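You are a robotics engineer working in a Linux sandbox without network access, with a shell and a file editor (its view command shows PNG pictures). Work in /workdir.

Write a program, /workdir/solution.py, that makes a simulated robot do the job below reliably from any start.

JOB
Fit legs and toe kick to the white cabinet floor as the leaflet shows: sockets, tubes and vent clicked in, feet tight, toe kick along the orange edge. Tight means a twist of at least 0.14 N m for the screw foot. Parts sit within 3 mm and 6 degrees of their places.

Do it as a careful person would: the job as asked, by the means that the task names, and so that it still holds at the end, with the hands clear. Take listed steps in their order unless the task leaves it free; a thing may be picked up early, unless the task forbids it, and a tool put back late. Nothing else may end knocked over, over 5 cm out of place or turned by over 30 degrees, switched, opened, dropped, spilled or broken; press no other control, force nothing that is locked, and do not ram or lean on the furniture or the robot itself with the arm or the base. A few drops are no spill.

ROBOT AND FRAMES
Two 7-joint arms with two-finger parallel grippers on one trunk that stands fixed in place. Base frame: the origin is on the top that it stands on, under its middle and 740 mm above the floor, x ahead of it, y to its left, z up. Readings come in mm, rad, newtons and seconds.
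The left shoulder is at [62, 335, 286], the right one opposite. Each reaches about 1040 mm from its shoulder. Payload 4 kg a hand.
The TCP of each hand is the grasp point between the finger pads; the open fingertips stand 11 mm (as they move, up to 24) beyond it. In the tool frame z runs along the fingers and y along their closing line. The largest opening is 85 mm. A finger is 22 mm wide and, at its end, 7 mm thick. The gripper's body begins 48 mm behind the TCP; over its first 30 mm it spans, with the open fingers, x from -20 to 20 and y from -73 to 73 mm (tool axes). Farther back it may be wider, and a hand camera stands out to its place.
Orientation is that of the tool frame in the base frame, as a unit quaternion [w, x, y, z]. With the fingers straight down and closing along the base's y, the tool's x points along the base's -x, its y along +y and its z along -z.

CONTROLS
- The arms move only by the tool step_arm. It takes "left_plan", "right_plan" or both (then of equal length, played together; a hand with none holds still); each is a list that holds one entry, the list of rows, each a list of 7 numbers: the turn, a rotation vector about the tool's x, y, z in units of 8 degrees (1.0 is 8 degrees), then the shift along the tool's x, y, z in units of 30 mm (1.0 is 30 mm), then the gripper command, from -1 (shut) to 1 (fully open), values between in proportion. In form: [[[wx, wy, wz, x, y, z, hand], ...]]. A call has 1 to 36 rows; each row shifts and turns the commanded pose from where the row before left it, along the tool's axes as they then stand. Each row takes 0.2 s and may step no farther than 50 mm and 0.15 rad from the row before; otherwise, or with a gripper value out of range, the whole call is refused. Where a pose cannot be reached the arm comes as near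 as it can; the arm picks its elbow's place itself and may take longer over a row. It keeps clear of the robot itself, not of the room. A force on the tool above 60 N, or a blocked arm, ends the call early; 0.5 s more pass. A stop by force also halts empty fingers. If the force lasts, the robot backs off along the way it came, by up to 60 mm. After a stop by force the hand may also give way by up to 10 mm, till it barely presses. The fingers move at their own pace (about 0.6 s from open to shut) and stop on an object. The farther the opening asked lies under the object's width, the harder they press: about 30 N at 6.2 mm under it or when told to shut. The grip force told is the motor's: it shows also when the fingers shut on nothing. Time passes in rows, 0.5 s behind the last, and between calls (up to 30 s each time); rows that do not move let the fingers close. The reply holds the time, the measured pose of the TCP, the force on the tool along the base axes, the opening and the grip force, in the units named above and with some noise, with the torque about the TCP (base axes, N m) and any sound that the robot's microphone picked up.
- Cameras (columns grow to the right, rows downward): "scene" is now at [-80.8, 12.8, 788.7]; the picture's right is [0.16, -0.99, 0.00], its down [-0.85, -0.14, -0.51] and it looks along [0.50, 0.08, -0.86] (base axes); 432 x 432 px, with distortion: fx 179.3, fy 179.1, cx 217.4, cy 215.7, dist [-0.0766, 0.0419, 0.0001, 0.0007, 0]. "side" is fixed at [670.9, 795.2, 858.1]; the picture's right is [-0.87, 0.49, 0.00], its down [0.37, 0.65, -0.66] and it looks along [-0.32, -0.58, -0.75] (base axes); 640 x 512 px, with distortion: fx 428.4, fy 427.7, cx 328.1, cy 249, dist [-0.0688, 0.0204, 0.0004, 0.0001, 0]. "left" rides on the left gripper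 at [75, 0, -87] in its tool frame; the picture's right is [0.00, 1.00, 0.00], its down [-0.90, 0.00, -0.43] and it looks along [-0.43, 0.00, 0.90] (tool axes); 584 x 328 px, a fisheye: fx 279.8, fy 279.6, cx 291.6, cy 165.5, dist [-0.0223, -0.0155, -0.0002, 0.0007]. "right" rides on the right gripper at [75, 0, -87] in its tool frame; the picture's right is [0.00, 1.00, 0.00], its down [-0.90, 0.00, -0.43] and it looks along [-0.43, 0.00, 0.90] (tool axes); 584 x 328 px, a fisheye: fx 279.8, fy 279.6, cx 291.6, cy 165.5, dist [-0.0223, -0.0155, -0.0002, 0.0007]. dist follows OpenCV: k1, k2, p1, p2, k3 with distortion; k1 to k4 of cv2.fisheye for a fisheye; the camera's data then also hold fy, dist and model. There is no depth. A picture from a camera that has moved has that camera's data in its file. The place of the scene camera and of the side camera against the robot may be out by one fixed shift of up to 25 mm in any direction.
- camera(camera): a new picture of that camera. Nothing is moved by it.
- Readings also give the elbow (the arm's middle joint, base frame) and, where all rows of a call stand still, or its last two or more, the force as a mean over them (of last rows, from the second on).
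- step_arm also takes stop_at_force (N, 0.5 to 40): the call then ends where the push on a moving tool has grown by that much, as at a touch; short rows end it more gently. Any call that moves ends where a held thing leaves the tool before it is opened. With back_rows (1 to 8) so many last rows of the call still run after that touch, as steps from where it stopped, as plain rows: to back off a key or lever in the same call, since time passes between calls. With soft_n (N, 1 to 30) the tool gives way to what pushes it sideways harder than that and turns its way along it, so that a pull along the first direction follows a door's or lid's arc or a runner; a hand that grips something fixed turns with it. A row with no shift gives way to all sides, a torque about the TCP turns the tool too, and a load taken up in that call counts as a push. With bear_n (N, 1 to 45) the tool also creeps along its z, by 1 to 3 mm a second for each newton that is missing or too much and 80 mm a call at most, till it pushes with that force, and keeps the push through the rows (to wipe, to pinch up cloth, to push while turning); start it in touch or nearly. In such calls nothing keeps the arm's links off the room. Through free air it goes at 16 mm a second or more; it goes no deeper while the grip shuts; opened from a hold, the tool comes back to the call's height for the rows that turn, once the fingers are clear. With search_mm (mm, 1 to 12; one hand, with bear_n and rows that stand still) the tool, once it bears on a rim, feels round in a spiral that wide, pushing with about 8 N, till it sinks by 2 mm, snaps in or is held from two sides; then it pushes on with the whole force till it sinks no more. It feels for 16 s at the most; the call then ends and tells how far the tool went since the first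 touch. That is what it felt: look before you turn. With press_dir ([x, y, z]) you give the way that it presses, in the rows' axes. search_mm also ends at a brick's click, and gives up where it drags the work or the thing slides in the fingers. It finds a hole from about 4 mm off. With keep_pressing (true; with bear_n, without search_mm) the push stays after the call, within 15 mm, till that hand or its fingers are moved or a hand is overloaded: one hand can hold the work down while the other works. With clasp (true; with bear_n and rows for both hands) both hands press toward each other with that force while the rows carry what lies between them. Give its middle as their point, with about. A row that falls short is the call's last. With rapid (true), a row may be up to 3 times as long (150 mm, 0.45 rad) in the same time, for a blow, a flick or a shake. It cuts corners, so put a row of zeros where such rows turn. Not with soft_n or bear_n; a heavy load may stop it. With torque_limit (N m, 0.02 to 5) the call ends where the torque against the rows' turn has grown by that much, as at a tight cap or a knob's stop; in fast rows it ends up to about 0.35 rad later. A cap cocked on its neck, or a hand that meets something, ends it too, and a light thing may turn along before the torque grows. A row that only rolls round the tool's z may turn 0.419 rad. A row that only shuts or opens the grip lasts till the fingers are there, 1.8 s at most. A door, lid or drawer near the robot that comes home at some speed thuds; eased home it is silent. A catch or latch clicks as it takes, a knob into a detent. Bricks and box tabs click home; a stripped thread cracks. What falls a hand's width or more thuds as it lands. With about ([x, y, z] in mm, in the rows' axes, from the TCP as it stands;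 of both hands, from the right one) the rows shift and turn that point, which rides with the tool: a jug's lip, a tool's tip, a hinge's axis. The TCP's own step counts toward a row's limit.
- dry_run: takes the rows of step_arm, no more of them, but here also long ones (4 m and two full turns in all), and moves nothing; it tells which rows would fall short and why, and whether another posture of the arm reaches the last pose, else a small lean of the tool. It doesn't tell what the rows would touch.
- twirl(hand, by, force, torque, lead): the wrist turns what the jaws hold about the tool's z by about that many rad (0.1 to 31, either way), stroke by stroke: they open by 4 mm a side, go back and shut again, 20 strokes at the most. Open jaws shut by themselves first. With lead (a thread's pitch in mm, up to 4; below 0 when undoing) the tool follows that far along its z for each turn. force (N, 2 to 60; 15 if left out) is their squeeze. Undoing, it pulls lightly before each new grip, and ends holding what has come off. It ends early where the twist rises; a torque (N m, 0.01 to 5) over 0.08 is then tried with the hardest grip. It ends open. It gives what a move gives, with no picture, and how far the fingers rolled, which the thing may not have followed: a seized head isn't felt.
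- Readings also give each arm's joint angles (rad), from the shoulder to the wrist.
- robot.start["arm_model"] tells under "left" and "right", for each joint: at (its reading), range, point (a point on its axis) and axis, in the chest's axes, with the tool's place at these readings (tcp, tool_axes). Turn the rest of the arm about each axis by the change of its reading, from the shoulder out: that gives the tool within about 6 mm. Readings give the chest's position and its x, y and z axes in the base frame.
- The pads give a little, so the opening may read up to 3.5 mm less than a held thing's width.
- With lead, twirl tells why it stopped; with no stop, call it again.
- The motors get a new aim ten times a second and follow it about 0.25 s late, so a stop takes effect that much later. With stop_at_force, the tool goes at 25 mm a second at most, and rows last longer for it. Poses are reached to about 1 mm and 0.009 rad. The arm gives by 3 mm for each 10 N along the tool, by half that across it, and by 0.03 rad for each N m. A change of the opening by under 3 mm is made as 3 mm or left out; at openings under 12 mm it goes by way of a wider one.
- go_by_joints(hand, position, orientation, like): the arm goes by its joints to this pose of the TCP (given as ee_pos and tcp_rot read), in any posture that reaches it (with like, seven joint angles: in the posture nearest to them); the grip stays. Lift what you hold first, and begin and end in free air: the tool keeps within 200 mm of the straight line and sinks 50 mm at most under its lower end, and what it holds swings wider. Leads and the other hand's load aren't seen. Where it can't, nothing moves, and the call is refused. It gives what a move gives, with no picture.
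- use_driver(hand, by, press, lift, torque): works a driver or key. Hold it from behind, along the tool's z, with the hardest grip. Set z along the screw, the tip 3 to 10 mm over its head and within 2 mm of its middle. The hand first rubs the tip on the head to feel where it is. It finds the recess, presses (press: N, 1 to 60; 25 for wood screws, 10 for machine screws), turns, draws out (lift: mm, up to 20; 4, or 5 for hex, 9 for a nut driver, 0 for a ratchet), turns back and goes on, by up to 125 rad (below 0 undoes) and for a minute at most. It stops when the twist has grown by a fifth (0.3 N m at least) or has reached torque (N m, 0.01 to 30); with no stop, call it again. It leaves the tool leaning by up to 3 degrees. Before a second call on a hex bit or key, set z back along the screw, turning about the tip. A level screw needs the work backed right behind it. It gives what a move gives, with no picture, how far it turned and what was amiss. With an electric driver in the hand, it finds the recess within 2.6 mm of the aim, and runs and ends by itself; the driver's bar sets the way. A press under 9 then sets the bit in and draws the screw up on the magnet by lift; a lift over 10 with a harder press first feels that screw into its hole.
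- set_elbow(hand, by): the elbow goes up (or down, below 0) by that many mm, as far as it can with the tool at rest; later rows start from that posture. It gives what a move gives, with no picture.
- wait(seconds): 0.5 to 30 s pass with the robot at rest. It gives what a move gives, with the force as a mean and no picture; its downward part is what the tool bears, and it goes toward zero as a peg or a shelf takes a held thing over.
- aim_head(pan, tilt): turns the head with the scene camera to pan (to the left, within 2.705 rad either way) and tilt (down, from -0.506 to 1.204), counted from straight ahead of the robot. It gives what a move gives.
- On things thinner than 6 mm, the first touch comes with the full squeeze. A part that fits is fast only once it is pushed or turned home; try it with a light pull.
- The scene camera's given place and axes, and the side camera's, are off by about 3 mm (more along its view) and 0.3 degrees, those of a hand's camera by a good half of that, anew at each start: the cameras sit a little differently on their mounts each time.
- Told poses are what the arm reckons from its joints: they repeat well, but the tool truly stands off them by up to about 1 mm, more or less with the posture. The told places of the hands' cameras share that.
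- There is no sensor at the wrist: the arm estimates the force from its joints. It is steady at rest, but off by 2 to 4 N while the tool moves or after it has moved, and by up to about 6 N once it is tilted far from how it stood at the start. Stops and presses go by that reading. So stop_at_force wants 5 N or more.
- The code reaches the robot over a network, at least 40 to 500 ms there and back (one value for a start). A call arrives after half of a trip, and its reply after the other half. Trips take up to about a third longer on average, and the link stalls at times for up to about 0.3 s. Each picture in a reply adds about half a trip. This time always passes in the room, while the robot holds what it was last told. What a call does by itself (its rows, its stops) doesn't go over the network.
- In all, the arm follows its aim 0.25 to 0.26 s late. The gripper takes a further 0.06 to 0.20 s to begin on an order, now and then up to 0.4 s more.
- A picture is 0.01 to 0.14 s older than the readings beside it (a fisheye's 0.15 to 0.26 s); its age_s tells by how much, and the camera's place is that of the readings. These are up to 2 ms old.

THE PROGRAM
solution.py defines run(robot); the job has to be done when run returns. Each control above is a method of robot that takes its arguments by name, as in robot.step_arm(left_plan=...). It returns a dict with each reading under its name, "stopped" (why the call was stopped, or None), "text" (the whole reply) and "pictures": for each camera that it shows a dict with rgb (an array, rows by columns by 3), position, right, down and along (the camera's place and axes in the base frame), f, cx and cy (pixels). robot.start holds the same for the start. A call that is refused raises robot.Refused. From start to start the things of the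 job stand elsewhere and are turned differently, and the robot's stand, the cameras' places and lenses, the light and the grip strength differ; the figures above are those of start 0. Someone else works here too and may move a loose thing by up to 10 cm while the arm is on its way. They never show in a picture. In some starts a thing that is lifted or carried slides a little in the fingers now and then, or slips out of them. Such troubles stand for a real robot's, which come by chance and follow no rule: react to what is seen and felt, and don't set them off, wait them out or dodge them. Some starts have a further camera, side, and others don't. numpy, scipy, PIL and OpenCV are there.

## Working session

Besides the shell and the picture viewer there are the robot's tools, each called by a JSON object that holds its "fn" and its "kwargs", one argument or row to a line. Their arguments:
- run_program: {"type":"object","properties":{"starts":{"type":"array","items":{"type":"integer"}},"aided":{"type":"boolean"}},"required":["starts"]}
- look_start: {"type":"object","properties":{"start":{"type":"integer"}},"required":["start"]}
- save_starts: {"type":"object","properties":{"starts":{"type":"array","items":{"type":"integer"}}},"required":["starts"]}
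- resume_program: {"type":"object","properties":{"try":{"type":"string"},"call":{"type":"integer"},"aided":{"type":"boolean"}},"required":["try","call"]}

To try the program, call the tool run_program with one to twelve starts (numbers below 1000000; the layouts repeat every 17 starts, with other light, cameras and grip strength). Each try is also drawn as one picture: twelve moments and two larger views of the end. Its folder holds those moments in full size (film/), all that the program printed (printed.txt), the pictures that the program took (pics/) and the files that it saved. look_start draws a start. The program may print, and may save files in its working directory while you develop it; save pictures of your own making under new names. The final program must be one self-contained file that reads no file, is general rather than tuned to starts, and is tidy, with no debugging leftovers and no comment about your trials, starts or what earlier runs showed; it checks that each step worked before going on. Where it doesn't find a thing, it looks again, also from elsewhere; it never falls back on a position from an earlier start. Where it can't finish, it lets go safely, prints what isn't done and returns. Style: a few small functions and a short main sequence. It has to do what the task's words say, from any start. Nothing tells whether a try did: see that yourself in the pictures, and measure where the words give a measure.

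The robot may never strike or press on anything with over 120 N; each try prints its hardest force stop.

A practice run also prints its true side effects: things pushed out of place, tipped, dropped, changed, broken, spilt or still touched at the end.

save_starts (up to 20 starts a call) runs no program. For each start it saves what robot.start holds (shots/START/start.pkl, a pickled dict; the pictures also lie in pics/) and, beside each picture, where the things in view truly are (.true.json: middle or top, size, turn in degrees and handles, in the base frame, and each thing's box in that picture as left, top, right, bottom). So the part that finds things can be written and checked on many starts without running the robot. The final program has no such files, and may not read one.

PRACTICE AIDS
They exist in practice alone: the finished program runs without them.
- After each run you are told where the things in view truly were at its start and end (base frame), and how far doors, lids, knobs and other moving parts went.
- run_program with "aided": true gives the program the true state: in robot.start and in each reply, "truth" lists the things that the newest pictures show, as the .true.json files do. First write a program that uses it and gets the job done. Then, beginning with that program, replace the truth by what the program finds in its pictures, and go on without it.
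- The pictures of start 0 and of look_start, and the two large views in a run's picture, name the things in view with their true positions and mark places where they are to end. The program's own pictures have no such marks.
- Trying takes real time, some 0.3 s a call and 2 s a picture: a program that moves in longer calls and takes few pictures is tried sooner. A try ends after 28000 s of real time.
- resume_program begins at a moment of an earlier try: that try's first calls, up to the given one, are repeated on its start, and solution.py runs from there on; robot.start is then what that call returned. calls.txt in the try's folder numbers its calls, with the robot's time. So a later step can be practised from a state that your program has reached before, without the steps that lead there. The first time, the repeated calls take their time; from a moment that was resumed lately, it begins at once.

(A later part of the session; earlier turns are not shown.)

{"fn": "run_program", "kwargs": {
  "starts": [17,21,22,23,25,27,28,29,30,31,32,33],
  "aided": true
}}

```text
start 17: the program ran to its end; ended at 1536 s after 552 calls; force stops 0; side effects: none; picture: runs/022_start17/film.png
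truly, at the start (base frame, mm): cabinet floor middle [350.0, 147.0, 9.0], turned -82.0 degrees; toe kick clip middle [420.0, 456.0, 14.0], turned 112.0 degrees; toe kick clip middle [396.0, 645.0, 14.0], turned -13.0 degrees; toe kick board middle [515.0, -170.0, 50.0], turned -90.0 degrees; leg socket middle [137.0, 174.0, 19.0], turned -8.0 degrees; leg tube middle [265.0, -236.0, 15.0], turned -38.0 degrees; screw foot middle [138.0, -153.0, 22.0], turned 24.0 degrees; leg socket middle [136.0, 435.0, 19.0], turned 111.0 degrees; leg tube middle [136.0, 81.0, 15.0], turned -136.0 degrees; screw foot middle [211.0, -371.0, 22.0], turned -49.0 degrees; leg socket middle [162.0, 335.0, 19.0], turned 75.0 degrees; leg tube middle [244.0, -116.0, 15.0], turned 134.0 degrees; screw foot middle [369.0, -283.0, 22.0], turned -63.0 degrees; leg socket middle [257.0, 416.0, 19.0], turned 129.0 degrees; leg tube middle [311.0, -140.0, 15.0], turned 79.0 degrees; screw foot middle [364.0, -384.0, 22.0], turned -57.0 degrees
truly, at the end (base frame, mm): cabinet floor middle [348.0, 152.0, 9.0], turned -84.0 degrees; toe kick clip middle [293.0, 21.0, 32.0], turned -84.0 degrees; toe kick clip middle [266.0, 269.0, 32.0], turned -84.0 degrees; toe kick board middle [251.0, 142.0, 66.0], turned -84.0 degrees; leg socket middle [304.0, 21.0, 26.0], turned -84.0 degrees; leg tube middle [393.0, 283.0, 62.0], turned -114.0 degrees; screw foot middle [393.0, 283.0, 93.0], turned 31.0 degrees; leg socket middle [421.0, 34.0, 26.0], turned -84.0 degrees; leg tube middle [276.0, 269.0, 62.0], turned -129.0 degrees; screw foot middle [275.0, 269.0, 93.0], turned -69.0 degrees; leg socket middle [276.0, 269.0, 26.0], turned 96.0 degrees; leg tube middle [304.0, 21.0, 62.0], turned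 -129.0 degrees; screw foot middle [304.0, 20.0, 93.0], turned -37.0 degrees; leg socket middle [393.0, 283.0, 26.0], turned 96.0 degrees; leg tube middle [421.0, 34.0, 62.0], turned -99.0 degrees; screw foot middle [422.0, 34.0, 93.0], turned -33.0 degrees

start 21: the program ran to its end; ended at 1691 s after 588 calls; force stops 0; side effects: none; picture: runs/022_start21/film.png
truly, at the start (base frame, mm): cabinet floor middle [274.0, 170.0, 9.0], turned -90.0 degrees; toe kick clip middle [342.0, 417.0, 14.0], turned -163.0 degrees; toe kick clip middle [466.0, 532.0, 14.0], turned 88.0 degrees; toe kick board middle [465.0, -120.0, 50.0], turned -90.0 degrees; leg socket middle [148.0, 609.0, 19.0], turned -127.0 degrees; leg tube middle [349.0, -358.0, 15.0], turned -147.0 degrees; screw foot middle [598.0, -75.0, 22.0], turned 90.0 degrees; leg socket middle [254.0, 449.0, 19.0], turned -161.0 degrees; leg tube middle [91.0, 108.0, 15.0], turned -104.0 degrees; screw foot middle [262.0, -156.0, 22.0], turned 91.0 degrees; leg socket middle [330.0, 559.0, 19.0], turned 169.0 degrees; leg tube middle [174.0, -54.0, 15.0], turned -73.0 degrees; screw foot middle [521.0, -28.0, 22.0], turned -116.0 degrees; leg socket middle [109.0, 439.0, 19.0], turned -72.0 degrees; leg tube middle [424.0, -250.0, 15.0], turned 86.0 degrees; screw foot middle [383.0, -163.0, 22.0], turned -90.0 degrees
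truly, at the end (base frame, mm): cabinet floor middle [274.0, 171.0, 9.0], turned -91.0 degrees; toe kick clip middle [205.0, 297.0, 32.0], turned -91.0 degrees; toe kick clip middle [202.0, 46.0, 32.0], turned -91.0 degrees; toe kick board middle [175.0, 172.0, 66.0], turned -91.0 degrees; leg socket middle [331.0, 45.0, 26.0], turned -91.0 degrees; leg tube middle [335.0, 296.0, 62.0], turned -137.0 degrees; screw foot middle [332.0, 45.0, 93.0], turned 76.0 degrees; leg socket middle [213.0, 47.0, 26.0], turned 179.0 degrees; leg tube middle [217.0, 297.0, 62.0], turned -91.0 degrees; screw foot middle [214.0, 47.0, 93.0], turned 76.0 degrees; leg socket middle [335.0, 296.0, 26.0], turned 179.0 degrees; leg tube middle [332.0, 45.0, 62.0], turned -135.0 degrees; screw foot middle [217.0, 297.0, 93.0], turned -82.0 degrees; leg socket middle [217.0, 297.0, 26.0], turned 179.0 degrees; leg tube middle [214.0, 47.0, 62.0], turned -62.0 degrees; screw foot middle [335.0, 297.0, 94.0], turned -60.0 degrees

start 22: the program ran to its end; ended at 1622 s after 588 calls; force stops 0; side effects: none; picture: runs/022_start22/film.png
truly, at the start (base frame, mm): cabinet floor middle [324.0, 20.0, 9.0], turned -90.0 degrees; toe kick clip middle [398.0, 257.0, 14.0], turned -80.0 degrees; toe kick clip middle [408.0, 417.0, 14.0], turned 60.0 degrees; toe kick board middle [515.0, -270.0, 50.0], turned -90.0 degrees; leg socket middle [155.0, 407.0, 19.0], turned -158.0 degrees; leg tube middle [380.0, -393.0, 15.0], turned -44.0 degrees; screw foot middle [99.0, 58.0, 22.0], turned 123.0 degrees; leg socket middle [295.0, 311.0, 19.0], turned 24.0 degrees; leg tube middle [213.0, -255.0, 15.0], turned -158.0 degrees; screw foot middle [567.0, -135.0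, 22.0], turned 98.0 degrees; leg socket middle [44.0, 214.0, 19.0], turned -33.0 degrees; leg tube middle [303.0, -482.0, 15.0], turned -30.0 degrees; screw foot middle [244.0, -395.0, 22.0], turned 136.0 degrees; leg socket middle [157.0, 171.0, 19.0], turned -63.0 degrees; leg tube middle [593.0, -394.0, 15.0], turned -57.0 degrees; screw foot middle [606.0, -222.0, 22.0], turned 35.0 degrees
truly, at the end (base frame, mm): cabinet floor middle [331.0, 17.0, 9.0], turned -86.0 degrees; toe kick clip middle [252.0, 136.0, 32.0], turned -86.0 degrees; toe kick clip middle [270.0, -113.0, 32.0], turned -86.0 degrees; toe kick board middle [233.0, 10.0, 66.0], turned -86.0 degrees; leg socket middle [282.0, -112.0, 26.0], turned -176.0 degrees; leg tube middle [264.0, 137.0, 62.0], turned -56.0 degrees; screw foot middle [264.0, 137.0, 93.0], turned 129.0 degrees; leg socket middle [382.0, 146.0, 26.0], turned 4.0 degrees; leg tube middle [282.0, -111.0, 62.0], turned 79.0 degrees; screw foot middle [282.0, -111.0, 93.0], turned -119.0 degrees; leg socket middle [399.0, -104.0, 26.0], turned -86.0 degrees; leg tube middle [382.0, 146.0, 62.0], turned -160.0 degrees; screw foot middle [381.0, 146.0, 93.0], turned 141.0 degrees; leg socket middle [264.0, 137.0, 26.0], turned -86.0 degrees; leg tube middle [399.0, -104.0, 62.0], turned 109.0 degrees; screw foot middle [399.0, -103.0, 93.0], turned 43.0 degrees

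start 23: the program ran to its end; ended at 3149 s after 1268 calls; force stops 0; side effects: none; picture: runs/022_start23/film.png
truly, at the start (base frame, mm): cabinet floor middle [324.0, 20.0, 9.0], turned -90.0 degrees; toe kick clip middle [457.0, 307.0, 14.0], turned -90.0 degrees; toe kick clip middle [441.0, 491.0, 14.0], turned 177.0 degrees; toe kick board middle [476.0, -267.0, 44.0], turned -89.0 degrees; leg socket middle [246.0, 355.0, 19.0], turned -169.0 degrees; leg tube middle [135.0, -80.0, 15.0], turned -179.0 degrees; screw foot middle [304.0, -323.0, 22.0], turned 50.0 degrees; leg socket middle [174.0, 442.0, 19.0], turned -110.0 degrees; leg tube middle [428.0, -491.0, 15.0], turned 160.0 degrees; screw foot middle [569.0, -224.0, 22.0], turned -62.0 degrees; leg socket middle [277.0, 270.0, 19.0], turned 94.0 degrees; leg tube middle [127.0, -228.0, 15.0], turned -168.0 degrees; screw foot middle [672.0, -208.0, 22.0], turned -70.0 degrees; leg socket middle [323.0, 364.0, 19.0], turned -86.0 degrees; leg tube middle [58.0, -408.0, 15.0], turned 6.0 degrees; screw foot middle [376.0, -406.0, 22.0], turned -15.0 degrees
truly, at the end (base frame, mm): cabinet floor middle [324.0, 21.0, 9.0], turned -91.0 degrees; toe kick clip middle [257.0, 148.0, 32.0], turned -91.0 degrees; toe kick clip middle [253.0, -103.0, 32.0], turned -91.0 degrees; toe kick board middle [453.0, 16.0, 19.0], turned -91.0 degrees; leg socket middle [381.0, -105.0, 26.0], turned 179.0 degrees; leg tube middle [381.0, -105.0, 62.0], turned -74.0 degrees; screw foot middle [381.0, -105.0, 93.0], turned 35.0 degrees; leg socket middle [263.0, -103.0, 26.0], turned -1.0 degrees; leg tube middle [387.0, 144.0, 62.0], turned -151.0 degrees; screw foot middle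 [387.0, 144.0, 93.0], turned -17.0 degrees; leg socket middle [269.0, 147.0, 26.0], turned 89.0 degrees; leg tube middle [268.0, 147.0, 62.0], turned 88.0 degrees; screw foot middle [268.0, 148.0, 93.0], turned 36.0 degrees; leg socket middle [387.0, 145.0, 26.0], turned -91.0 degrees; leg tube middle [264.0, -103.0, 62.0], turned 43.0 degrees; screw foot middle [264.0, -103.0, 93.0], turned 106.0 degrees

start 25: the program ran to its end; ended at 2101 s after 830 calls; force stops 0; side effects: none; picture: runs/022_start25/film.png
truly, at the start (base frame, mm): cabinet floor middle [322.0, -75.0, 9.0], turned -90.0 degrees; toe kick clip middle [85.0, 134.0, 14.0], turned -170.0 degrees; toe kick clip middle [531.0, 297.0, 14.0], turned 8.0 degrees; toe kick board middle [515.0, -370.0, 50.0], turned -90.0 degrees; leg socket middle [390.0, 178.0, 19.0], turned 167.0 degrees; leg tube middle [78.0, -439.0, 15.0], turned -126.0 degrees; screw foot middle [367.0, -347.0, 22.0], turned -90.0 degrees; leg socket middle [290.0, 174.0, 19.0], turned 102.0 degrees; leg tube middle [170.0, -489.0, 15.0], turned -89.0 degrees; screw foot middle [386.0, -557.0, 22.0], turned 19.0 degrees; leg socket middle [160.0, -104.0, 19.0], turned 98.0 degrees; leg tube middle [148.0, -316.0, 15.0], turned 113.0 degrees; screw foot middle [274.0, -512.0, 22.0], turned -95.0 degrees; leg socket middle [332.0, 305.0, 19.0], turned -49.0 degrees; leg tube middle [261.0, -385.0, 15.0], turned 63.0 degrees; screw foot middle [571.0, -250.0, 22.0], turned -37.0 degrees
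truly, at the end (base frame, mm): cabinet floor middle [320.0, -77.0, 9.0], turned -91.0 degrees; toe kick clip middle [252.0, 50.0, 32.0], turned -91.0 degrees; toe kick clip middle [250.0, -201.0, 32.0], turned -91.0 degrees; toe kick board middle [222.0, -70.0, 66.0], turned -91.0 degrees; leg socket middle [260.0, -201.0, 26.0], turned 89.0 degrees; leg tube middle [263.0, 49.0, 62.0], turned -61.0 degrees; screw foot middle [381.0, 47.0, 93.0], turned 17.0 degrees; leg socket middle [381.0, 47.0, 26.0], turned 89.0 degrees; leg tube middle [378.0, -202.0, 62.0], turned 90.0 degrees; screw foot middle [377.0, -202.0, 93.0], turned 36.0 degrees; leg socket middle [263.0, 49.0, 26.0], turned 89.0 degrees; leg tube middle [260.0, -201.0, 62.0], turned 44.0 degrees; screw foot middle [263.0, 49.0, 93.0], turned -78.0 degrees; leg socket middle [378.0, -202.0, 26.0], turned 179.0 degrees; leg tube middle [381.0, 47.0, 62.0], turned -120.0 degrees; screw foot middle [260.0, -200.0, 93.0], turned -36.0 degrees

start 27: the program ran to its end; ended at 3201 s after 1310 calls; force stops 0; side effects: none; picture: runs/022_start27/film.png
truly, at the start (base frame, mm): cabinet floor middle [315.0, 148.0, 9.0], turned -88.0 degrees; toe kick clip middle [412.0, 442.0, 14.0], turned 21.0 degrees; toe kick clip middle [590.0, 514.0, 14.0], turned -124.0 degrees; toe kick board middle [478.0, -193.0, 44.0], turned -87.0 degrees; leg socket middle [152.0, 394.0, 19.0], turned -86.0 degrees; leg tube middle [319.0, -302.0, 15.0], turned 158.0 degrees; screw foot middle [280.0, -420.0, 22.0], turned -9.0 degrees; leg socket middle [97.0, 212.0, 19.0], turned -139.0 degrees; leg tube middle [159.0, -222.0, 15.0], turned 120.0 degrees; screw foot middle [179.0,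 -124.0, 22.0], turned 61.0 degrees; leg socket middle [281.0, 386.0, 19.0], turned 24.0 degrees; leg tube middle [593.0, -182.0, 15.0], turned -60.0 degrees; screw foot middle [402.0, -288.0, 22.0], turned -161.0 degrees; leg socket middle [225.0, 467.0, 19.0], turned 104.0 degrees; leg tube middle [269.0, -146.0, 15.0], turned -131.0 degrees; screw foot middle [566.0, -97.0, 22.0], turned -83.0 degrees
truly, at the end (base frame, mm): cabinet floor middle [317.0, 147.0, 9.0], turned -87.0 degrees; toe kick clip middle [256.0, 19.0, 32.0], turned -87.0 degrees; toe kick clip middle [241.0, 268.0, 32.0], turned -85.0 degrees; toe kick board middle [478.0, -193.0, 44.0], turned -87.0 degrees; leg socket middle [252.0, 269.0, 26.0], turned 3.0 degrees; leg tube middle [266.0, 20.0, 62.0], turned 48.0 degrees; screw foot middle [251.0, 269.0, 93.0], turned 141.0 degrees; leg socket middle [266.0, 20.0, 26.0], turned -177.0 degrees; leg tube middle [251.0, 269.0, 62.0], turned 46.0 degrees; screw foot middle [266.0, 20.0, 93.0], turned 96.0 degrees; leg socket middle [370.0, 276.0, 26.0], turned 3.0 degrees; leg tube middle [384.0, 26.0, 62.0], turned 154.0 degrees; screw foot middle [370.0, 276.0, 93.0], turned -68.0 degrees; leg socket middle [384.0, 26.0, 26.0], turned 93.0 degrees; leg tube middle [370.0, 276.0, 62.0], turned 77.0 degrees; screw foot middle [384.0, 26.0, 93.0], turned -48.0 degrees

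start 28: the program ran to its end; ended at 2820 s after 1042 calls; force stops 0; side effects: none; picture: runs/022_start28/film.png
truly, at the start (base frame, mm): cabinet floor middle [324.0, 120.0, 9.0], turned -90.0 degrees; toe kick clip middle [427.0, 355.0, 14.0], turned -93.0 degrees; toe kick clip middle [546.0, 509.0, 14.0], turned -36.0 degrees; toe kick board middle [515.0, -170.0, 50.0], turned -90.0 degrees; leg socket middle [126.0, 490.0, 19.0], turned 73.0 degrees; leg tube middle [296.0, -254.0, 15.0], turned -26.0 degrees; screw foot middle [80.0, -186.0, 22.0], turned 5.0 degrees; leg socket middle [227.0, 382.0, 19.0], turned -144.0 degrees; leg tube middle [438.0, -309.0, 15.0], turned 36.0 degrees; screw foot middle [685.0, -109.0, 22.0], turned 8.0 degrees; leg socket middle [136.0, 206.0, 19.0], turned 148.0 degrees; leg tube middle [157.0, -359.0, 15.0], turned -97.0 degrees; screw foot middle [591.0, -162.0, 22.0], turned 128.0 degrees; leg socket middle [337.0, 405.0, 19.0], turned -17.0 degrees; leg tube middle [128.0, -48.0, 15.0], turned -91.0 degrees; screw foot middle [346.0, -355.0, 22.0], turned 146.0 degrees
truly, at the end (base frame, mm): cabinet floor middle [323.0, 119.0, 9.0], turned -90.0 degrees; toe kick clip middle [253.0, 243.0, 32.0], turned -90.0 degrees; toe kick clip middle [253.0, -6.0, 32.0], turned -90.0 degrees; toe kick board middle [225.0, 119.0, 66.0], turned -90.0 degrees; leg socket middle [265.0, -6.0, 26.0], turned 0.0 degrees; leg tube middle [383.0, 244.0, 62.0], turned -105.0 degrees; screw foot middle [264.0, 244.0, 93.0], turned 20.0 degrees; leg socket middle [265.0, 244.0, 26.0], turned 180.0 degrees; leg tube middle [265.0, -6.0, 62.0], turned 135.0 degrees; screw foot middle [383.0, 243.0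, 93.0], turned 42.0 degrees; leg socket middle [383.0, -6.0, 26.0], turned 90.0 degrees; leg tube middle [264.0, 244.0, 62.0], turned -90.0 degrees; screw foot middle [383.0, -6.0, 93.0], turned 151.0 degrees; leg socket middle [383.0, 244.0, 26.0], turned 0.0 degrees; leg tube middle [383.0, -6.0, 62.0], turned 78.0 degrees; screw foot middle [265.0, -6.0, 93.0], turned 179.0 degrees

start 29: the program ran to its end; ended at 1406 s after 459 calls; force stops 0; side effects: none; picture: runs/022_start29/film.png
truly, at the start (base frame, mm): cabinet floor middle [237.0, 15.0, 9.0], turned -96.0 degrees; toe kick clip middle [442.0, 293.0, 14.0], turned -88.0 degrees; toe kick clip middle [347.0, 312.0, 14.0], turned -7.0 degrees; toe kick board middle [515.0, -270.0, 50.0], turned -90.0 degrees; leg socket middle [253.0, 384.0, 19.0], turned -165.0 degrees; leg tube middle [662.0, -240.0, 15.0], turned -137.0 degrees; screw foot middle [193.0, -238.0, 22.0], turned -173.0 degrees; leg socket middle [215.0, 266.0, 19.0], turned 153.0 degrees; leg tube middle [604.0, -128.0, 15.0], turned -65.0 degrees; screw foot middle [432.0, -485.0, 22.0], turned -178.0 degrees; leg socket middle [369.0, 454.0, 19.0], turned 101.0 degrees; leg tube middle [448.0, -148.0, 15.0], turned 140.0 degrees; screw foot middle [433.0, -247.0, 22.0], turned -90.0 degrees; leg socket middle [464.0, 369.0, 19.0], turned -7.0 degrees; leg tube middle [390.0, -396.0, 15.0], turned -103.0 degrees; screw foot middle [278.0, -324.0, 22.0], turned 82.0 degrees
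truly, at the end (base frame, mm): cabinet floor middle [234.0, 15.0, 9.0], turned -97.0 degrees; toe kick clip middle [151.0, -102.0, 32.0], turned -97.0 degrees; toe kick clip middle [179.0, 148.0, 32.0], turned -96.0 degrees; toe kick board middle [137.0, 28.0, 66.0], turned 84.0 degrees; leg socket middle [162.0, -103.0, 26.0], turned 173.0 degrees; leg tube middle [307.0, 132.0, 62.0], turned -52.0 degrees; screw foot middle [190.0, 147.0, 94.0], turned -100.0 degrees; leg socket middle [191.0, 146.0, 26.0], turned 173.0 degrees; leg tube middle [162.0, -103.0, 62.0], turned 84.0 degrees; screw foot middle [280.0, -115.0, 93.0], turned -48.0 degrees; leg socket middle [308.0, 132.0, 26.0], turned 83.0 degrees; leg tube middle [279.0, -116.0, 62.0], turned 68.0 degrees; screw foot middle [307.0, 133.0, 93.0], turned -19.0 degrees; leg socket middle [279.0, -116.0, 26.0], turned -97.0 degrees; leg tube middle [190.0, 146.0, 63.0], turned 173.0 degrees; screw foot middle [162.0, -103.0, 93.0], turned 48.0 degrees

start 30: the program ran to its end; ended at 3897 s after 1652 calls; force stops 0; side effects: none; picture: runs/022_start30/film.png
truly, at the start (base frame, mm): cabinet floor middle [274.0, 170.0, 9.0], turned -90.0 degrees; toe kick clip middle [414.0, 416.0, 14.0], turned -97.0 degrees; toe kick clip middle [470.0, 553.0, 14.0], turned -88.0 degrees; toe kick board middle [465.0, -120.0, 50.0], turned -90.0 degrees; leg socket middle [118.0, 437.0, 19.0], turned 156.0 degrees; leg tube middle [435.0, 142.0, 15.0], turned -9.0 degrees; screw foot middle [80.0, 208.0, 22.0], turned -82.0 degrees; leg socket middle [145.0, 550.0, 19.0], turned 48.0 degrees; leg tube middle [120.0, 23.0, 15.0], turned -71.0 degrees; screw foot middle [250.0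, -292.0, 22.0], turned -114.0 degrees; leg socket middle [224.0, 519.0, 19.0], turned 89.0 degrees; leg tube middle [208.0, -72.0, 15.0], turned 29.0 degrees; screw foot middle [416.0, -305.0, 22.0], turned 3.0 degrees; leg socket middle [295.0, 399.0, 19.0], turned -61.0 degrees; leg tube middle [-3.0, -128.0, 15.0], turned -166.0 degrees; screw foot middle [383.0, -163.0, 22.0], turned -90.0 degrees
truly, at the end (base frame, mm): cabinet floor middle [281.0, 173.0, 9.0], turned -92.0 degrees; toe kick clip middle [208.0, 49.0, 32.0], turned -83.0 degrees; toe kick clip middle [216.0, 300.0, 32.0], turned -91.0 degrees; toe kick board middle [465.0, -120.0, 50.0], turned -90.0 degrees; leg socket middle [226.0, 299.0, 26.0], turned -2.0 degrees; leg tube middle [226.0, 299.0, 62.0], turned 73.0 degrees; screw foot middle [226.0, 300.0, 93.0], turned -98.0 degrees; leg socket middle [219.0, 49.0, 26.0], turned -2.0 degrees; leg tube middle [219.0, 49.0, 62.0], turned 29.0 degrees; screw foot middle [229.0, -245.0, 22.0], turned -173.0 degrees; leg socket middle [337.0, 46.0, 26.0], turned 88.0 degrees; leg tube middle [337.0, 46.0, 62.0], turned -137.0 degrees; screw foot middle [218.0, 49.0, 93.0], turned 107.0 degrees; leg socket middle [344.0, 296.0, 26.0], turned -92.0 degrees; leg tube middle [344.0, 296.0, 62.0], turned -107.0 degrees; screw foot middle [337.0, 47.0, 93.0], turned -45.0 degrees

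start 31: the program ran to its end; ended at 2468 s after 1088 calls; force stops 0; side effects: none; picture: runs/022_start31/film.png
truly, at the start (base frame, mm): cabinet floor middle [324.0, 120.0, 9.0], turned -90.0 degrees; toe kick clip middle [428.0, 368.0, 14.0], turned 2.0 degrees; toe kick clip middle [377.0, 532.0, 14.0], turned 43.0 degrees; toe kick board middle [515.0, -170.0, 50.0], turned -90.0 degrees; leg socket middle [157.0, 122.0, 19.0], turned -73.0 degrees; leg tube middle [160.0, -248.0, 15.0], turned 143.0 degrees; screw foot middle [288.0, -202.0, 22.0], turned -96.0 degrees; leg socket middle [283.0, 373.0, 19.0], turned 106.0 degrees; leg tube middle [170.0, -64.0, 15.0], turned 61.0 degrees; screw foot middle [356.0, -279.0, 22.0], turned 21.0 degrees; leg socket middle [165.0, 350.0, 19.0], turned -17.0 degrees; leg tube middle [101.0, -164.0, 15.0], turned 11.0 degrees; screw foot middle [433.0, -147.0, 22.0], turned -90.0 degrees; leg socket middle [58.0, 165.0, 19.0], turned -95.0 degrees; leg tube middle [342.0, -390.0, 15.0], turned 102.0 degrees; screw foot middle [574.0, -166.0, 22.0], turned -134.0 degrees
truly, at the end (base frame, mm): cabinet floor middle [324.0, 119.0, 9.0], turned -90.0 degrees; toe kick clip middle [255.0, 242.0, 32.0], turned -90.0 degrees; toe kick clip middle [254.0, -7.0, 32.0], turned -90.0 degrees; toe kick board middle [226.0, 119.0, 66.0], turned -90.0 degrees; leg socket middle [265.0, 244.0, 26.0], turned -90.0 degrees; leg tube middle [266.0, -6.0, 62.0], turned 45.0 degrees; screw foot middle [383.0, -6.0, 93.0], turned -62.0 degrees; leg socket middle [383.0, 244.0, 26.0], turned 90.0 degrees; leg tube middle [383.0, 244.0, 62.0], turned -104.0 degrees; screw foot middle [266.0,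 -7.0, 93.0], turned -37.0 degrees; leg socket middle [383.0, -6.0, 26.0], turned -90.0 degrees; leg tube middle [383.0, -6.0, 62.0], turned -121.0 degrees; screw foot middle [383.0, 244.0, 93.0], turned -87.0 degrees; leg socket middle [265.0, -6.0, 26.0], turned -90.0 degrees; leg tube middle [265.0, 244.0, 62.0], turned 44.0 degrees; screw foot middle [265.0, 244.0, 93.0], turned -25.0 degrees

start 32: the program ran to its end; ended at 1507 s after 485 calls; force stops 0; side effects: none; picture: runs/022_start32/film.png
truly, at the start (base frame, mm): cabinet floor middle [253.0, -40.0, 9.0], turned -93.0 degrees; toe kick clip middle [168.0, 267.0, 14.0], turned -77.0 degrees; toe kick clip middle [383.0, 348.0, 14.0], turned -79.0 degrees; toe kick board middle [465.0, -320.0, 50.0], turned -90.0 degrees; leg socket middle [32.0, 209.0, 19.0], turned -5.0 degrees; leg tube middle [238.0, -275.0, 15.0], turned 4.0 degrees; screw foot middle [394.0, -421.0, 22.0], turned 44.0 degrees; leg socket middle [538.0, 395.0, 19.0], turned 144.0 degrees; leg tube middle [576.0, -320.0, 15.0], turned -82.0 degrees; screw foot middle [307.0, -419.0, 22.0], turned -174.0 degrees; leg socket middle [271.0, 218.0, 19.0], turned 20.0 degrees; leg tube middle [334.0, -526.0, 15.0], turned -177.0 degrees; screw foot middle [512.0, -364.0, 22.0], turned 95.0 degrees; leg socket middle [375.0, 231.0, 19.0], turned -146.0 degrees; leg tube middle [220.0, -462.0, 15.0], turned -53.0 degrees; screw foot middle [200.0, -348.0, 22.0], turned 17.0 degrees
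truly, at the end (base frame, mm): cabinet floor middle [252.0, -41.0, 9.0], turned -93.0 degrees; toe kick clip middle [188.0, 87.0, 32.0], turned -93.0 degrees; toe kick clip middle [175.0, -163.0, 32.0], turned -93.0 degrees; toe kick board middle [153.0, -37.0, 66.0], turned -93.0 degrees; leg socket middle [305.0, -169.0, 26.0], turned 177.0 degrees; leg tube middle [318.0, 80.0, 62.0], turned -49.0 degrees; screw foot middle [200.0, 87.0, 93.0], turned -151.0 degrees; leg socket middle [200.0, 87.0, 26.0], turned 87.0 degrees; leg tube middle [188.0, -163.0, 62.0], turned 101.0 degrees; screw foot middle [305.0, -168.0, 93.0], turned -161.0 degrees; leg socket middle [187.0, -163.0, 26.0], turned -3.0 degrees; leg tube middle [200.0, 87.0, 62.0], turned 161.0 degrees; screw foot middle [318.0, 80.0, 93.0], turned 108.0 degrees; leg socket middle [318.0, 81.0, 26.0], turned 177.0 degrees; leg tube middle [305.0, -168.0, 62.0], turned -3.0 degrees; screw foot middle [188.0, -163.0, 93.0], turned -59.0 degrees

start 33: the program ran to its end; ended at 1725 s after 576 calls; force stops 0; side effects: none; picture: runs/022_start33/film.png
truly, at the start (base frame, mm): cabinet floor middle [293.0, -211.0, 9.0], turned -94.0 degrees; toe kick clip middle [435.0, 114.0, 14.0], turned 100.0 degrees; toe kick clip middle [531.0, 275.0, 14.0], turned 7.0 degrees; toe kick board middle [515.0, -470.0, 50.0], turned -90.0 degrees; leg socket middle [148.0, 57.0, 19.0], turned 121.0 degrees; leg tube middle [166.0, -463.0, 15.0], turned -2.0 degrees; screw foot middle [439.0, -609.0, 22.0], turned 94.0 degrees; leg socket middle [199.0, 206.0, 19.0], turned 54.0 degrees; leg tube middle [275.0, -621.0, 15.0], turned 59.0 degrees; screw foot middle [328.0, -447.0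, 22.0], turned -90.0 degrees; leg socket middle [480.0, -197.0, 19.0], turned -159.0 degrees; leg tube middle [123.0, -611.0, 15.0], turned 155.0 degrees; screw foot middle [349.0, -654.0, 22.0], turned 88.0 degrees; leg socket middle [293.0, 135.0, 19.0], turned -15.0 degrees; leg tube middle [259.0, -525.0, 15.0], turned -61.0 degrees; screw foot middle [576.0, -352.0, 22.0], turned -33.0 degrees
truly, at the end (base frame, mm): cabinet floor middle [291.0, -207.0, 9.0], turned -94.0 degrees; toe kick clip middle [214.0, -328.0, 32.0], turned -94.0 degrees; toe kick clip middle [230.0, -79.0, 32.0], turned -94.0 degrees; toe kick board middle [193.0, -200.0, 66.0], turned -94.0 degrees; leg socket middle [360.0, -87.0, 26.0], turned 176.0 degrees; leg tube middle [242.0, -79.0, 62.0], turned 116.0 degrees; screw foot middle [241.0, -79.0, 93.0], turned -89.0 degrees; leg socket middle [225.0, -328.0, 26.0], turned 176.0 degrees; leg tube middle [360.0, -87.0, 62.0], turned -49.0 degrees; screw foot middle [342.0, -335.0, 93.0], turned -62.0 degrees; leg socket middle [343.0, -336.0, 26.0], turned 176.0 degrees; leg tube middle [225.0, -328.0, 62.0], turned 86.0 degrees; screw foot middle [360.0, -87.0, 93.0], turned -122.0 degrees; leg socket middle [242.0, -79.0, 26.0], turned -4.0 degrees; leg tube middle [342.0, -335.0, 62.0], turned 41.0 degrees; screw foot middle [225.0, -328.0, 93.0], turned 12.0 degrees
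```

```bash
cd /workdir && ls && wc -l src/* && cat sm.sh lg.sh mk.sh
```

```text
__pycache__
core.py
dev.py
ed.py
ex0.py
kin0.py
lg.sh
lib0.py
mk.sh
mv0.py
pics
runs
sheet.py
shots
sm.sh
solution.py
src
start0
t_arm.py
t_cal.py
t_dim.py
t_find.py
t_mask.py
t_pan.py
t_peg.py
t_plan.py
t_rrt.py
t_see.py
t_vent.py
truth.py
v
  174 src/a_geom.py
  103 src/b_parts.py
  244 src/c_arm.py
  246 src/d_vision.py
  157 src/e_find.py
   89 src/f_plan.py
  198 src/g_place.py
  375 src/h_job.py
   36 src/x_exp.py
   34 src/x_full.py
   74 src/x_log.py
   32 src/x_survey.py
 1762 total
#!/bin/bash
# sm.sh RUN : troubles and seatings
for d in /workdir/runs/$1*; do echo "== ${d##*/}"; awk '{ if ($1 ~ /^[0-9]+$/) n=$1 } /gap (snap|slip|screw)/{ if ($0 !~ /clicks 0/ || $3!="snap_in") {printf "%s%s ", substr($3,1,2), $4; next} } /TROUBLE|Error|chamfer|measured|PRINT (Not|All)/{ s=$0; sub(/^ *(\. gap|\.|!! TROUBLE)/,"",s); if (s!=last) printf "\n%d:%s\n", n, substr(s,1,190); last=s } /sear=/{printf "[srch %d] ", n}' $d/log.txt | grep -v '^$'; echo; done
#!/bin/bash
# lg.sh run from to : compact log
awk -v a=$2 -v b=$3 '{ if ($1 ~ /^[0-9]+$/) n=$1; if (n>=a && n<=b) print }' /workdir/runs/$1*/log.txt | grep -v " cam \| state " | cut -c1-${4:-200}
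#!/bin/bash
# mk.sh [state file]: dev build
cd /workdir; cat src/[a-h]_*.py src/x_log.py > solution.py
if [ -n "$1" ]; then echo "BLOB='$(base64 -w0 $1)'" >> solution.py; else echo "BLOB=None" >> solution.py; fi
cat src/x_exp.py >> solution.py; python3 -m py_compile solution.py
```

```bash
cd /workdir && cat src/h_job.py
```

```text
# ---------------------------------------------------------------- the job

Grasp = namedtuple("Grasp", "cost thing hand hold width posture may_fit turn_seen", defaults=[False])
SEATS = {SOCKET: 7.0, CLIP: 18.0, TUBE: 24.5, FOOT: 71.3, BOARD: 21.7, VENT: 71.7}     # the height of each when fitted
DEPTHS = {SOCKET: 11.0, CLIP: 8.5, TUBE: 19.5, FOOT: 28.2, BOARD: 24.3, VENT: 38.0}    # and that of its seat's rim above it
PITCH, THREAD, TIGHT = 3.0, 18.5, 0.22      # a foot's lead in mm, its turn to the stop in rad, and the twist in N m


class Fitter(Workplace):
    """Carries the parts to their places, setting them down in between where one grasp will not do."""

    def __init__(self, controls):
        super().__init__(controls)
        self.grasp = None       # by which a part is held
        self.hand = HANDS[0]    # the one at work
        self.examined = None    # the vent, once it is known which way up it is
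        self.aim = np.eye(4)    # the tool pose last gone for
        self.handle = None      # how the part fitted last was held, and the arm's posture over it
        self.shunned = []       # tool poses that have brought trouble

    def cloud(self, hand):
        """Points round the gripper and on what it holds, in the tool frame."""
        if self.grasp is None or hand != self.hand:
            return super().cloud(hand)
        return np.vstack([super().cloud(hand), apply(inv(self.grasp.hold), self.grasp.thing.kind.points[::3])])

    def free_places(self, kind):
        if kind is CLIP:
            places = [frame(x, y, SEATS[kind], 180) for x, y in LEGS if x < 0]
        elif kind is BOARD:
            places = [frame(-98, 0, SEATS[kind])]
        elif kind is VENT:
            places = [frame(*dict(self.fitted).get(BOARD, np.eye(4))[:2, 3], SEATS[kind])]
        else:
            places = [frame(x, y, SEATS[kind]) for x, y in LEGS]
        return [place for place in places
                if not any(k is kind and norm((pose - place)[:2, 3]) < 10 for k, pose in self.fitted)]

    def stopovers(self, kind, relief):
        """Resting poses on free ground within reach of both arms, and what speaks against each."""
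        cells = Relief.cells()
        reach = np.array([norm(cells - arm.shoulder[:2], axis=-1) for arm in self.robot.arms.values()])
        ground = (relief.heights == support_under(self.panel, cells)) & (relief.heights == 0)
        room = Relief.CELL * cv2.distanceTransform(ground.astype(np.uint8), cv2.DIST_L2, 5)
        room[(reach.min(0) < 260) | (reach.max(0) > 680)] = 0
        size, spots = norm(kind.points - kind.middle, axis=1).max(), []
        if relief.height(level_points(self.panel[:2, 3] + (size + 10) * np.array(SIGNS + [(0, 0)]), 0)).max() <= PANEL_TOP:
            spots.append((*self.panel[:2, 3], PANEL_TOP))
        while len(spots) < 2 and room.max() > size + 25:
            spot = cells[np.unravel_index(room.argmax(), room.shape)]
            spots.append((*spot, 0))
            room[norm(cells - spot, axis=-1) < 150] = 0
        ways = [(frame(*spot, yaw) @ rest, 0.8 * unusual) for spot in spots
                for rest, (_, _, unusual) in zip(kind.rests, kind.leans) for yaw in kind.yaws(rest, 45)]
        return [pose for pose, _ in ways], np.array([cost for _, cost in ways])

    def outlook(self, kind, relief, with_stopovers):
        """Poses to take the part to, the cost that is left from each, and that left from each grasp of each hand."""
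        places = [self.panel @ place for place in self.free_places(kind)]
        stops, drawbacks = self.stopovers(kind, relief) if with_stopovers else ([], np.zeros(0))
        holds, widths, grasp_costs = kind.grasps
        costs = {hand: found.costs.min(2) for hand, found in options(kind, places + stops, relief, self.arms()).items()}
        for table in costs.values():
            table[:len(places), ~may_fit_with(kind, holds, widths)] = np.inf
        left = np.r_[np.zeros(len(places)), np.full(len(stops), np.inf)]
        for _ in range(4):
            onward = {hand: grasp_costs + (table + left[:, None]).min(0) for hand, table in costs.items()}
            again = np.min([(costs[hand] + onward[hand]).min(1) for hand in HANDS], axis=0)
            left[len(places):] = 1.8 + drawbacks + again[len(places):]
        return places + stops, left, onward

    def efforts(self, found, hand):
        """The costs of these options, with the way to them and the trouble that they have brought."""
        costs = found.costs + 0.08 * abs(found.postures - self.robot.angles(hand)).max(-1) + 0.4 * (hand != self.hand)
        for tool in self.shunned:
            costs += 1.5 * (abs((found.tools - tool)[..., :3, :] / [0.3, 0.3, 0.3, 10]).max((-1, -2)) < 1)
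        return costs

    def go_over(self, tool, posture):
        self.aim = tool
        self.travel(self.hand, posture)
        return self.look(self.hand)

    def best_grasp(self, thing, with_stopovers):
        relief, kind = self.relief(thing), thing.kind
        onward, grasps = self.outlook(kind, relief, with_stopovers)[2], []
        holds, widths, _ = kind.grasps
        for hand, found in options(kind, [thing.pose], relief, self.arms()).items():
            costs = self.efforts(found, hand)[0] + onward[hand][:, None]
            i, spin = np.unravel_index(costs.argmin(), costs.shape)
            grasps.append(Grasp(costs[i, spin], thing, hand, inv(thing.pose) @ found.tools[0, i, spin], widths[i],
                                found.postures[0, i, spin], may_fit_with(kind, holds, widths)[i]))
        return min(grasps, key=lambda grasp: grasp.cost)

    def choose(self, kind):
        """The best grasp on any loose part of this kind."""
        things = [thing for thing in self.loose if thing.kind is kind]
        for with_stopovers in (False, True):
            best = min((self.best_grasp(thing, with_stopovers) for thing in things), key=lambda grasp: grasp.cost)
            if best.cost < (np.inf if with_stopovers else 3.0):
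                return best
        self.doubted += things
        self.loose = [thing for thing in self.loose if thing not in things]
        raise Trouble(f"no way to grasp a {kind.name}")

    def approach(self, kind):
        """Go over a loose part and look again. Returns the grasp, or None if the look calls for another plan."""
        if not any(thing.kind is kind for thing in self.loose):
            return self.survey()
        grasp = self.choose(kind)
        thing, self.hand = grasp.thing, grasp.hand
        self.park(other(self.hand))
        self.robot.grip(self.hand, opening_for(grasp.width))
        if kind is VENT and thing is not self.examined and abs(thing.pose[2, 0]) > 0.9:
            return self.examine(thing)
        planned = thing.pose
        if not self.confirm(self.go_over(planned @ grasp.hold, grasp.posture), thing):
            return None
        change = inv(planned) @ thing.pose
        cost = tool_costs((thing.pose @ grasp.hold)[None], np.array([grasp.width]), self.relief(thing), -1)[0]
        return grasp if norm(change[:3, 3]) < 10 and norm(turn_of(change)) < 0.2 and cost < np.inf else None

    def confirm(self, view, thing):
        """Correct the thing's pose by this close view. If it or a part near it has gone, seek that and return False."""
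        self.clutter[bare_cells([view], self.panel)] = 0
        pose, share = fit_resting([view], thing, (1.5, 1.5, 3) if thing.sure else (3, 3, 5))
        lost = self.missing(view)
        if share > (0.25 if thing.sure else 0.5):
            thing.pose, lost = pose, [part for part in lost if part is not thing or share < 0.5]
        else:
            lost.insert(0, thing)
        for part in lost[:1]:
            self.loose.remove(part)
            self.doubted.append(part)
            self.seek(view.hand, part.kind, part.middle)
        return not lost

    def examine(self, vent):
        """Look at a flat vent from one end to see which way up it is."""
        level = frame(*vent.middle, yaw=np.degrees(np.arctan2(vent.pose[1, 1], vent.pose[0, 1])))
        ends, leans, rises = lattice((0, 180), (15, 0, 30), (75, 105)).reshape(-1, 3).T
        tools = np.array([level @ frame(yaw=end) @ frame(-50, 0, rise, pitch=180 - lean)
                          for end, lean, rise in zip(ends, leans, rises)])
        view = self.look_from(self.hand, tools, abs(leans - 15) / 10 + rises / 20)
        if view is None or self.confirm(view, vent):
            self.examined = vent
            if view and not chamfer_is_down(view, vent.pose):
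                vent.pose = vent.pose @ frame(z=38, roll=180)

    def pick(self, kind):
        """Take a loose part and lift it."""
        grasp = self.approach(kind)
        if grasp is None:
            return
        robot, hand, tool = self.robot, self.hand, grasp.thing.pose @ grasp.hold
        robot.reach(hand, tool, 5, 12)
        miss = inv(tool) @ robot.pose(hand)
        if norm(miss[:3, 3]) < 3:
            robot.grip(hand, 0)
        if abs(robot.width(hand) - grasp.width) > 4:
            grasp.thing.sure = False
            self.let_go(grasp.width)
            raise Trouble(f"the fingers did not get hold of the {kind.name}")
        self.loose.remove(grasp.thing)
        miss = inv(tool) @ robot.pose(hand)     # the pads centre and square the part along their closing line
        self.grasp = grasp._replace(hold=grasp.hold @ frame(miss[0, 3], 0, miss[2, 3], pitch=np.degrees(turn_of(miss)[1])))
        robot.move(hand, hover_over(robot.pose(hand)), 6)
        self.check_held()
        self.look_in_hand()

    def check_held(self):
        if self.robot.width(self.hand) < self.grasp.width - 6:
            raise Trouble(f"the {self.grasp.thing.kind.name} has slipped out")

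    def look_in_hand(self):
        """Correct the hold by a look at the part."""
        kind, view = self.grasp.thing.kind, self.look(self.hand).close_up()
        spread = (0.5, 0.5, 0.2, 0.2, 2 if kind is CLIP else 0.01)
        self.grasp = self.grasp._replace(hold=fit_held(view, kind, self.robot.pose(self.hand), self.grasp.hold, spread))
        if kind is SOCKET:
            self.follow_pegs(view)

    def follow_pegs(self, view):
        """Correct the held socket's turn by the view, going halfway if it is near to the known one; returns that."""
        turn = peg_turn(view, self.robot.pose(self.hand), self.grasp.hold)
        near = abs(turn) < 6 and self.grasp.turn_seen
        self.grasp = self.grasp._replace(hold=frame(yaw=-turn / (1 + near)) @ self.grasp.hold, turn_seen=True)
        return near

    def destination(self):
        """Where to take the held part: its pose there, the arm's posture over it, and whether that is its place."""
        grasp, relief = self.grasp, self.relief()
        kind, count = grasp.thing.kind, len(self.free_places(grasp.thing.kind))
        for with_stopovers in (False, True)[not grasp.may_fit:]:
            poses, left, _ = self.outlook(kind, relief, with_stopovers)
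            found = options(kind, poses, relief, self.arms([self.hand]), grasp)[self.hand]
            costs = self.efforts(found, self.hand)[:, 0] + left[:, None]
            costs[:count] += 0 if grasp.may_fit else np.inf
            if kind is SOCKET:
                costs[:count, np.arange(24) % 6 > 0] = np.inf
            i, spin = np.unravel_index(costs.argmin(), costs.shape)
            if np.isfinite(costs[i, spin]):
                return found.tools[i, 0, spin] @ inv(grasp.hold), found.postures[i, 0, spin], i < count
        raise Trouble(f"no place to take the {kind.name} to")

    def put(self):
        """Take the held part to its place and fit it, or set it down for a better grasp."""
        robot, hand, kind = self.robot, self.hand, self.grasp.thing.kind
        pose, posture, final = self.destination()
        view = self.go_over(pose @ self.grasp.hold, posture)
        self.check_held()
        if not final:
            if not robot.reach(hand, shifted(pose @ self.grasp.hold, z=15), 5, 8):
                robot.reach(hand, shifted(pose @ self.grasp.hold, z=-1), 2, 6)
            self.check_held()
            self.grasp.thing.pose, self.grasp.thing.sure = pose, True
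            self.loose.append(self.grasp.thing)
            return self.let_go(self.grasp.width)
        place = inv(self.panel) @ pose
        if kind is SOCKET and not self.follow_pegs(view.close_up()):
            return
        view.hide(apply(self.held_pose(), kind.points))
        if self.follow_panel(view) > 10:
            return
        self.grasp = self.grasp._replace(may_fit=kind is BOARD)     # after a failure a small part is taken anew
        seat = {CLIP: self.slip_on, FOOT: self.screw_in, BOARD: self.slip_on}.get(kind, self.snap_in)
        seat(self.panel @ place, DEPTHS[kind])
        self.fitted.append((kind, min(self.free_places(kind), key=lambda free: norm((free - place)[:2, 3]))))
        self.handle = inv(self.fitted[-1][1]) @ place @ self.grasp.hold, posture
        self.let_go(self.grasp.width)

    def held_pose(self):
        return self.robot.pose(self.hand) @ inv(self.grasp.hold)

    def gap(self, pose):
        """How far the held part is above this pose."""
        return self.held_pose()[2, 3] - pose[2, 3]

    def lower_into(self, pose, depth):
        """Lower the held part into its seat, feeling round about if it lands on the rim."""
        robot, hand = self.robot, self.hand
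        goal = pose @ self.grasp.hold
        if not robot.reach(hand, shifted(goal, z=depth + 3), 5, 9):
            robot.reach(hand, shifted(goal, z=-2), 2, 9)
        for least, options in ((3, {}), (0.7 * depth, {"search_mm": 3})):
            self.check_held()
            if self.gap(pose) > least:
                robot.press(hand, 12, **options)

    def snap_in(self, pose, depth):
        """Push the held part home till it clicks; between two attempts it may settle in the opened fingers."""
        robot, hand, clicks = self.robot, self.hand, self.robot.clicks
        self.lower_into(pose, depth)
        for force in (22, 32, 0, 22, 36):
            if robot.clicks > clicks:
                return
            if force:
                robot.press(hand, force)
            elif self.gap(pose) < 0.65 * depth:
                robot.grip(hand, self.grasp.width + 6)
                robot.grip(hand, 0)
                self.check_held()
            else:
                break
        if robot.clicks == clicks:
            raise Trouble(f"the {self.grasp.thing.kind.name} did not click")

    def slip_on(self, pose, depth):
        """Lower the held part to the bottom of a seat that it only rests in."""
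        self.lower_into(pose, depth)
        if self.gap(pose) > 0.6 * depth:
            raise Trouble(f"the {self.grasp.thing.kind.name} does not go all the way down")

    def screw_in(self, pose, depth):
        """Put the held foot into its tube and turn it till it is tight."""
        self.lower_into(pose, depth)
        if self.gap(pose) > 0.7 * depth:
            raise Trouble("the foot does not go into its tube")
        rolled = 0
        for _ in range(4):
            stopped = self.robot.call("twirl", hand=self.hand, by=24, force=20, torque=TIGHT, lead=PITCH)
            rolled += self.robot.reading["fingers rolled"]
            if stopped and "rose" in stopped and rolled > 0.75 * THREAD:
                return
        self.let_go(self.grasp.width)
        raise Defeat("a foot does not get tight")

    def measure_board(self):
        """Look at the fitted toe kick from above and note where it is; returns how far it is off the middle."""
        view = self.look_down(self.hand, *apply(self.panel, np.array([[-75.0, 0, 0]]))[0, :2], 340)
        if view is None:
            raise Trouble("the toe kick cannot be looked at")
        self.follow_panel(view)
        board = dict(self.fitted)[BOARD]
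        (x, y), _, _ = fit([view], BOARD, lambda _, values: self.panel @ shifted(board, *values), (0.5, 3))
        self.shift_board(x, y)
        return board[1, 3] + y

    def shift_board(self, x, y):
        self.fitted = [(kind, shifted(pose, x, y) if kind in (BOARD, VENT) else pose) for kind, pose in self.fitted]

    def centre_board(self):
        """Slide the toe kick along its clips till it is in the middle, holding it as it or the vent was last held."""
        robot, hand, (hold, posture) = self.robot, self.hand, self.handle
        for limit in (1.5, 1.8, 2.0, 2.2, 2.5):
            offset = self.measure_board()
            if abs(offset) < limit:
                return
            self.travel(hand, posture)
            if not robot.reach(hand, self.panel @ self.fitted[-1][1] @ hold, 5, 10):
                robot.grip(hand, 0)
                robot.nudge(hand, *-offset * self.panel[:2, 1], stride=1, stop_at_force=12)
                self.shift_board(0, -offset)
            self.let_go(12)
        raise Trouble("the toe kick does not stay in the middle")

    def let_go(self, width):
        robot, hand = self.robot, self.hand
        robot.grip(hand, opening_for(width))
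        self.grasp = None
        robot.move(hand, hover_over(robot.pose(hand)), 10)

    def recover(self):
        """After a trouble: get the hand into free air, and look for the part if it has been dropped."""
        robot, hand = self.robot, self.hand
        room = self.relief().clearance(robot.pose(hand)[None], self.cloud(hand))[0]
        if room < 30:
            robot.nudge(hand, z=min(40 - room, 90), stride=5)
        if self.grasp and robot.width(hand) < self.grasp.width - 6:
            kind, self.grasp = self.grasp.thing.kind, None
            robot.grip(hand, 60)
            self.seek(hand, kind, robot.pose(hand)[:3, 3])

    def fit_all(self, kind):
        for _ in range(12 + 8 * COUNTS[kind]):
            if not self.free_places(kind):
                return
            try:
                self.put() if self.grasp else self.pick(kind)
            except Trouble as trouble:
                print(f"Trying again: {trouble}.")
                self.shunned.append(self.aim)
                self.recover()
        raise Defeat(f"a {kind.name} could not be fitted")

    def withdraw(self):
        """Set down what is still held, and take both hands away."""
        if self.grasp:
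            self.grasp = self.grasp._replace(may_fit=False)
            with suppress(Trouble):
                self.put()
        if self.grasp:
            self.robot.nudge(self.hand, z=-self.robot.pose(self.hand)[2, 3], stride=5, stop_at_force=6)
            self.let_go(self.grasp.width)
        for hand in HANDS:
            with suppress(Trouble):
                self.park(hand)


def run(robot):
    fitter = Fitter(robot)
    try:
        fitter.raise_hands()
        fitter.survey()
        for kind in (SOCKET, CLIP, TUBE, FOOT, BOARD, VENT):
            fitter.fit_all(kind)
            if kind in (BOARD, VENT):
                fitter.centre_board()
        print("All parts are fitted.")
    except (Trouble, Defeat) as trouble:
        left = [f"{kind.name} x{len(fitter.free_places(kind))}" for kind in COUNTS if fitter.free_places(kind)]
        print(f"Not finished: {trouble}. Not fitted: {', '.join(left) or 'nothing'}.")
    fitter.withdraw()
```

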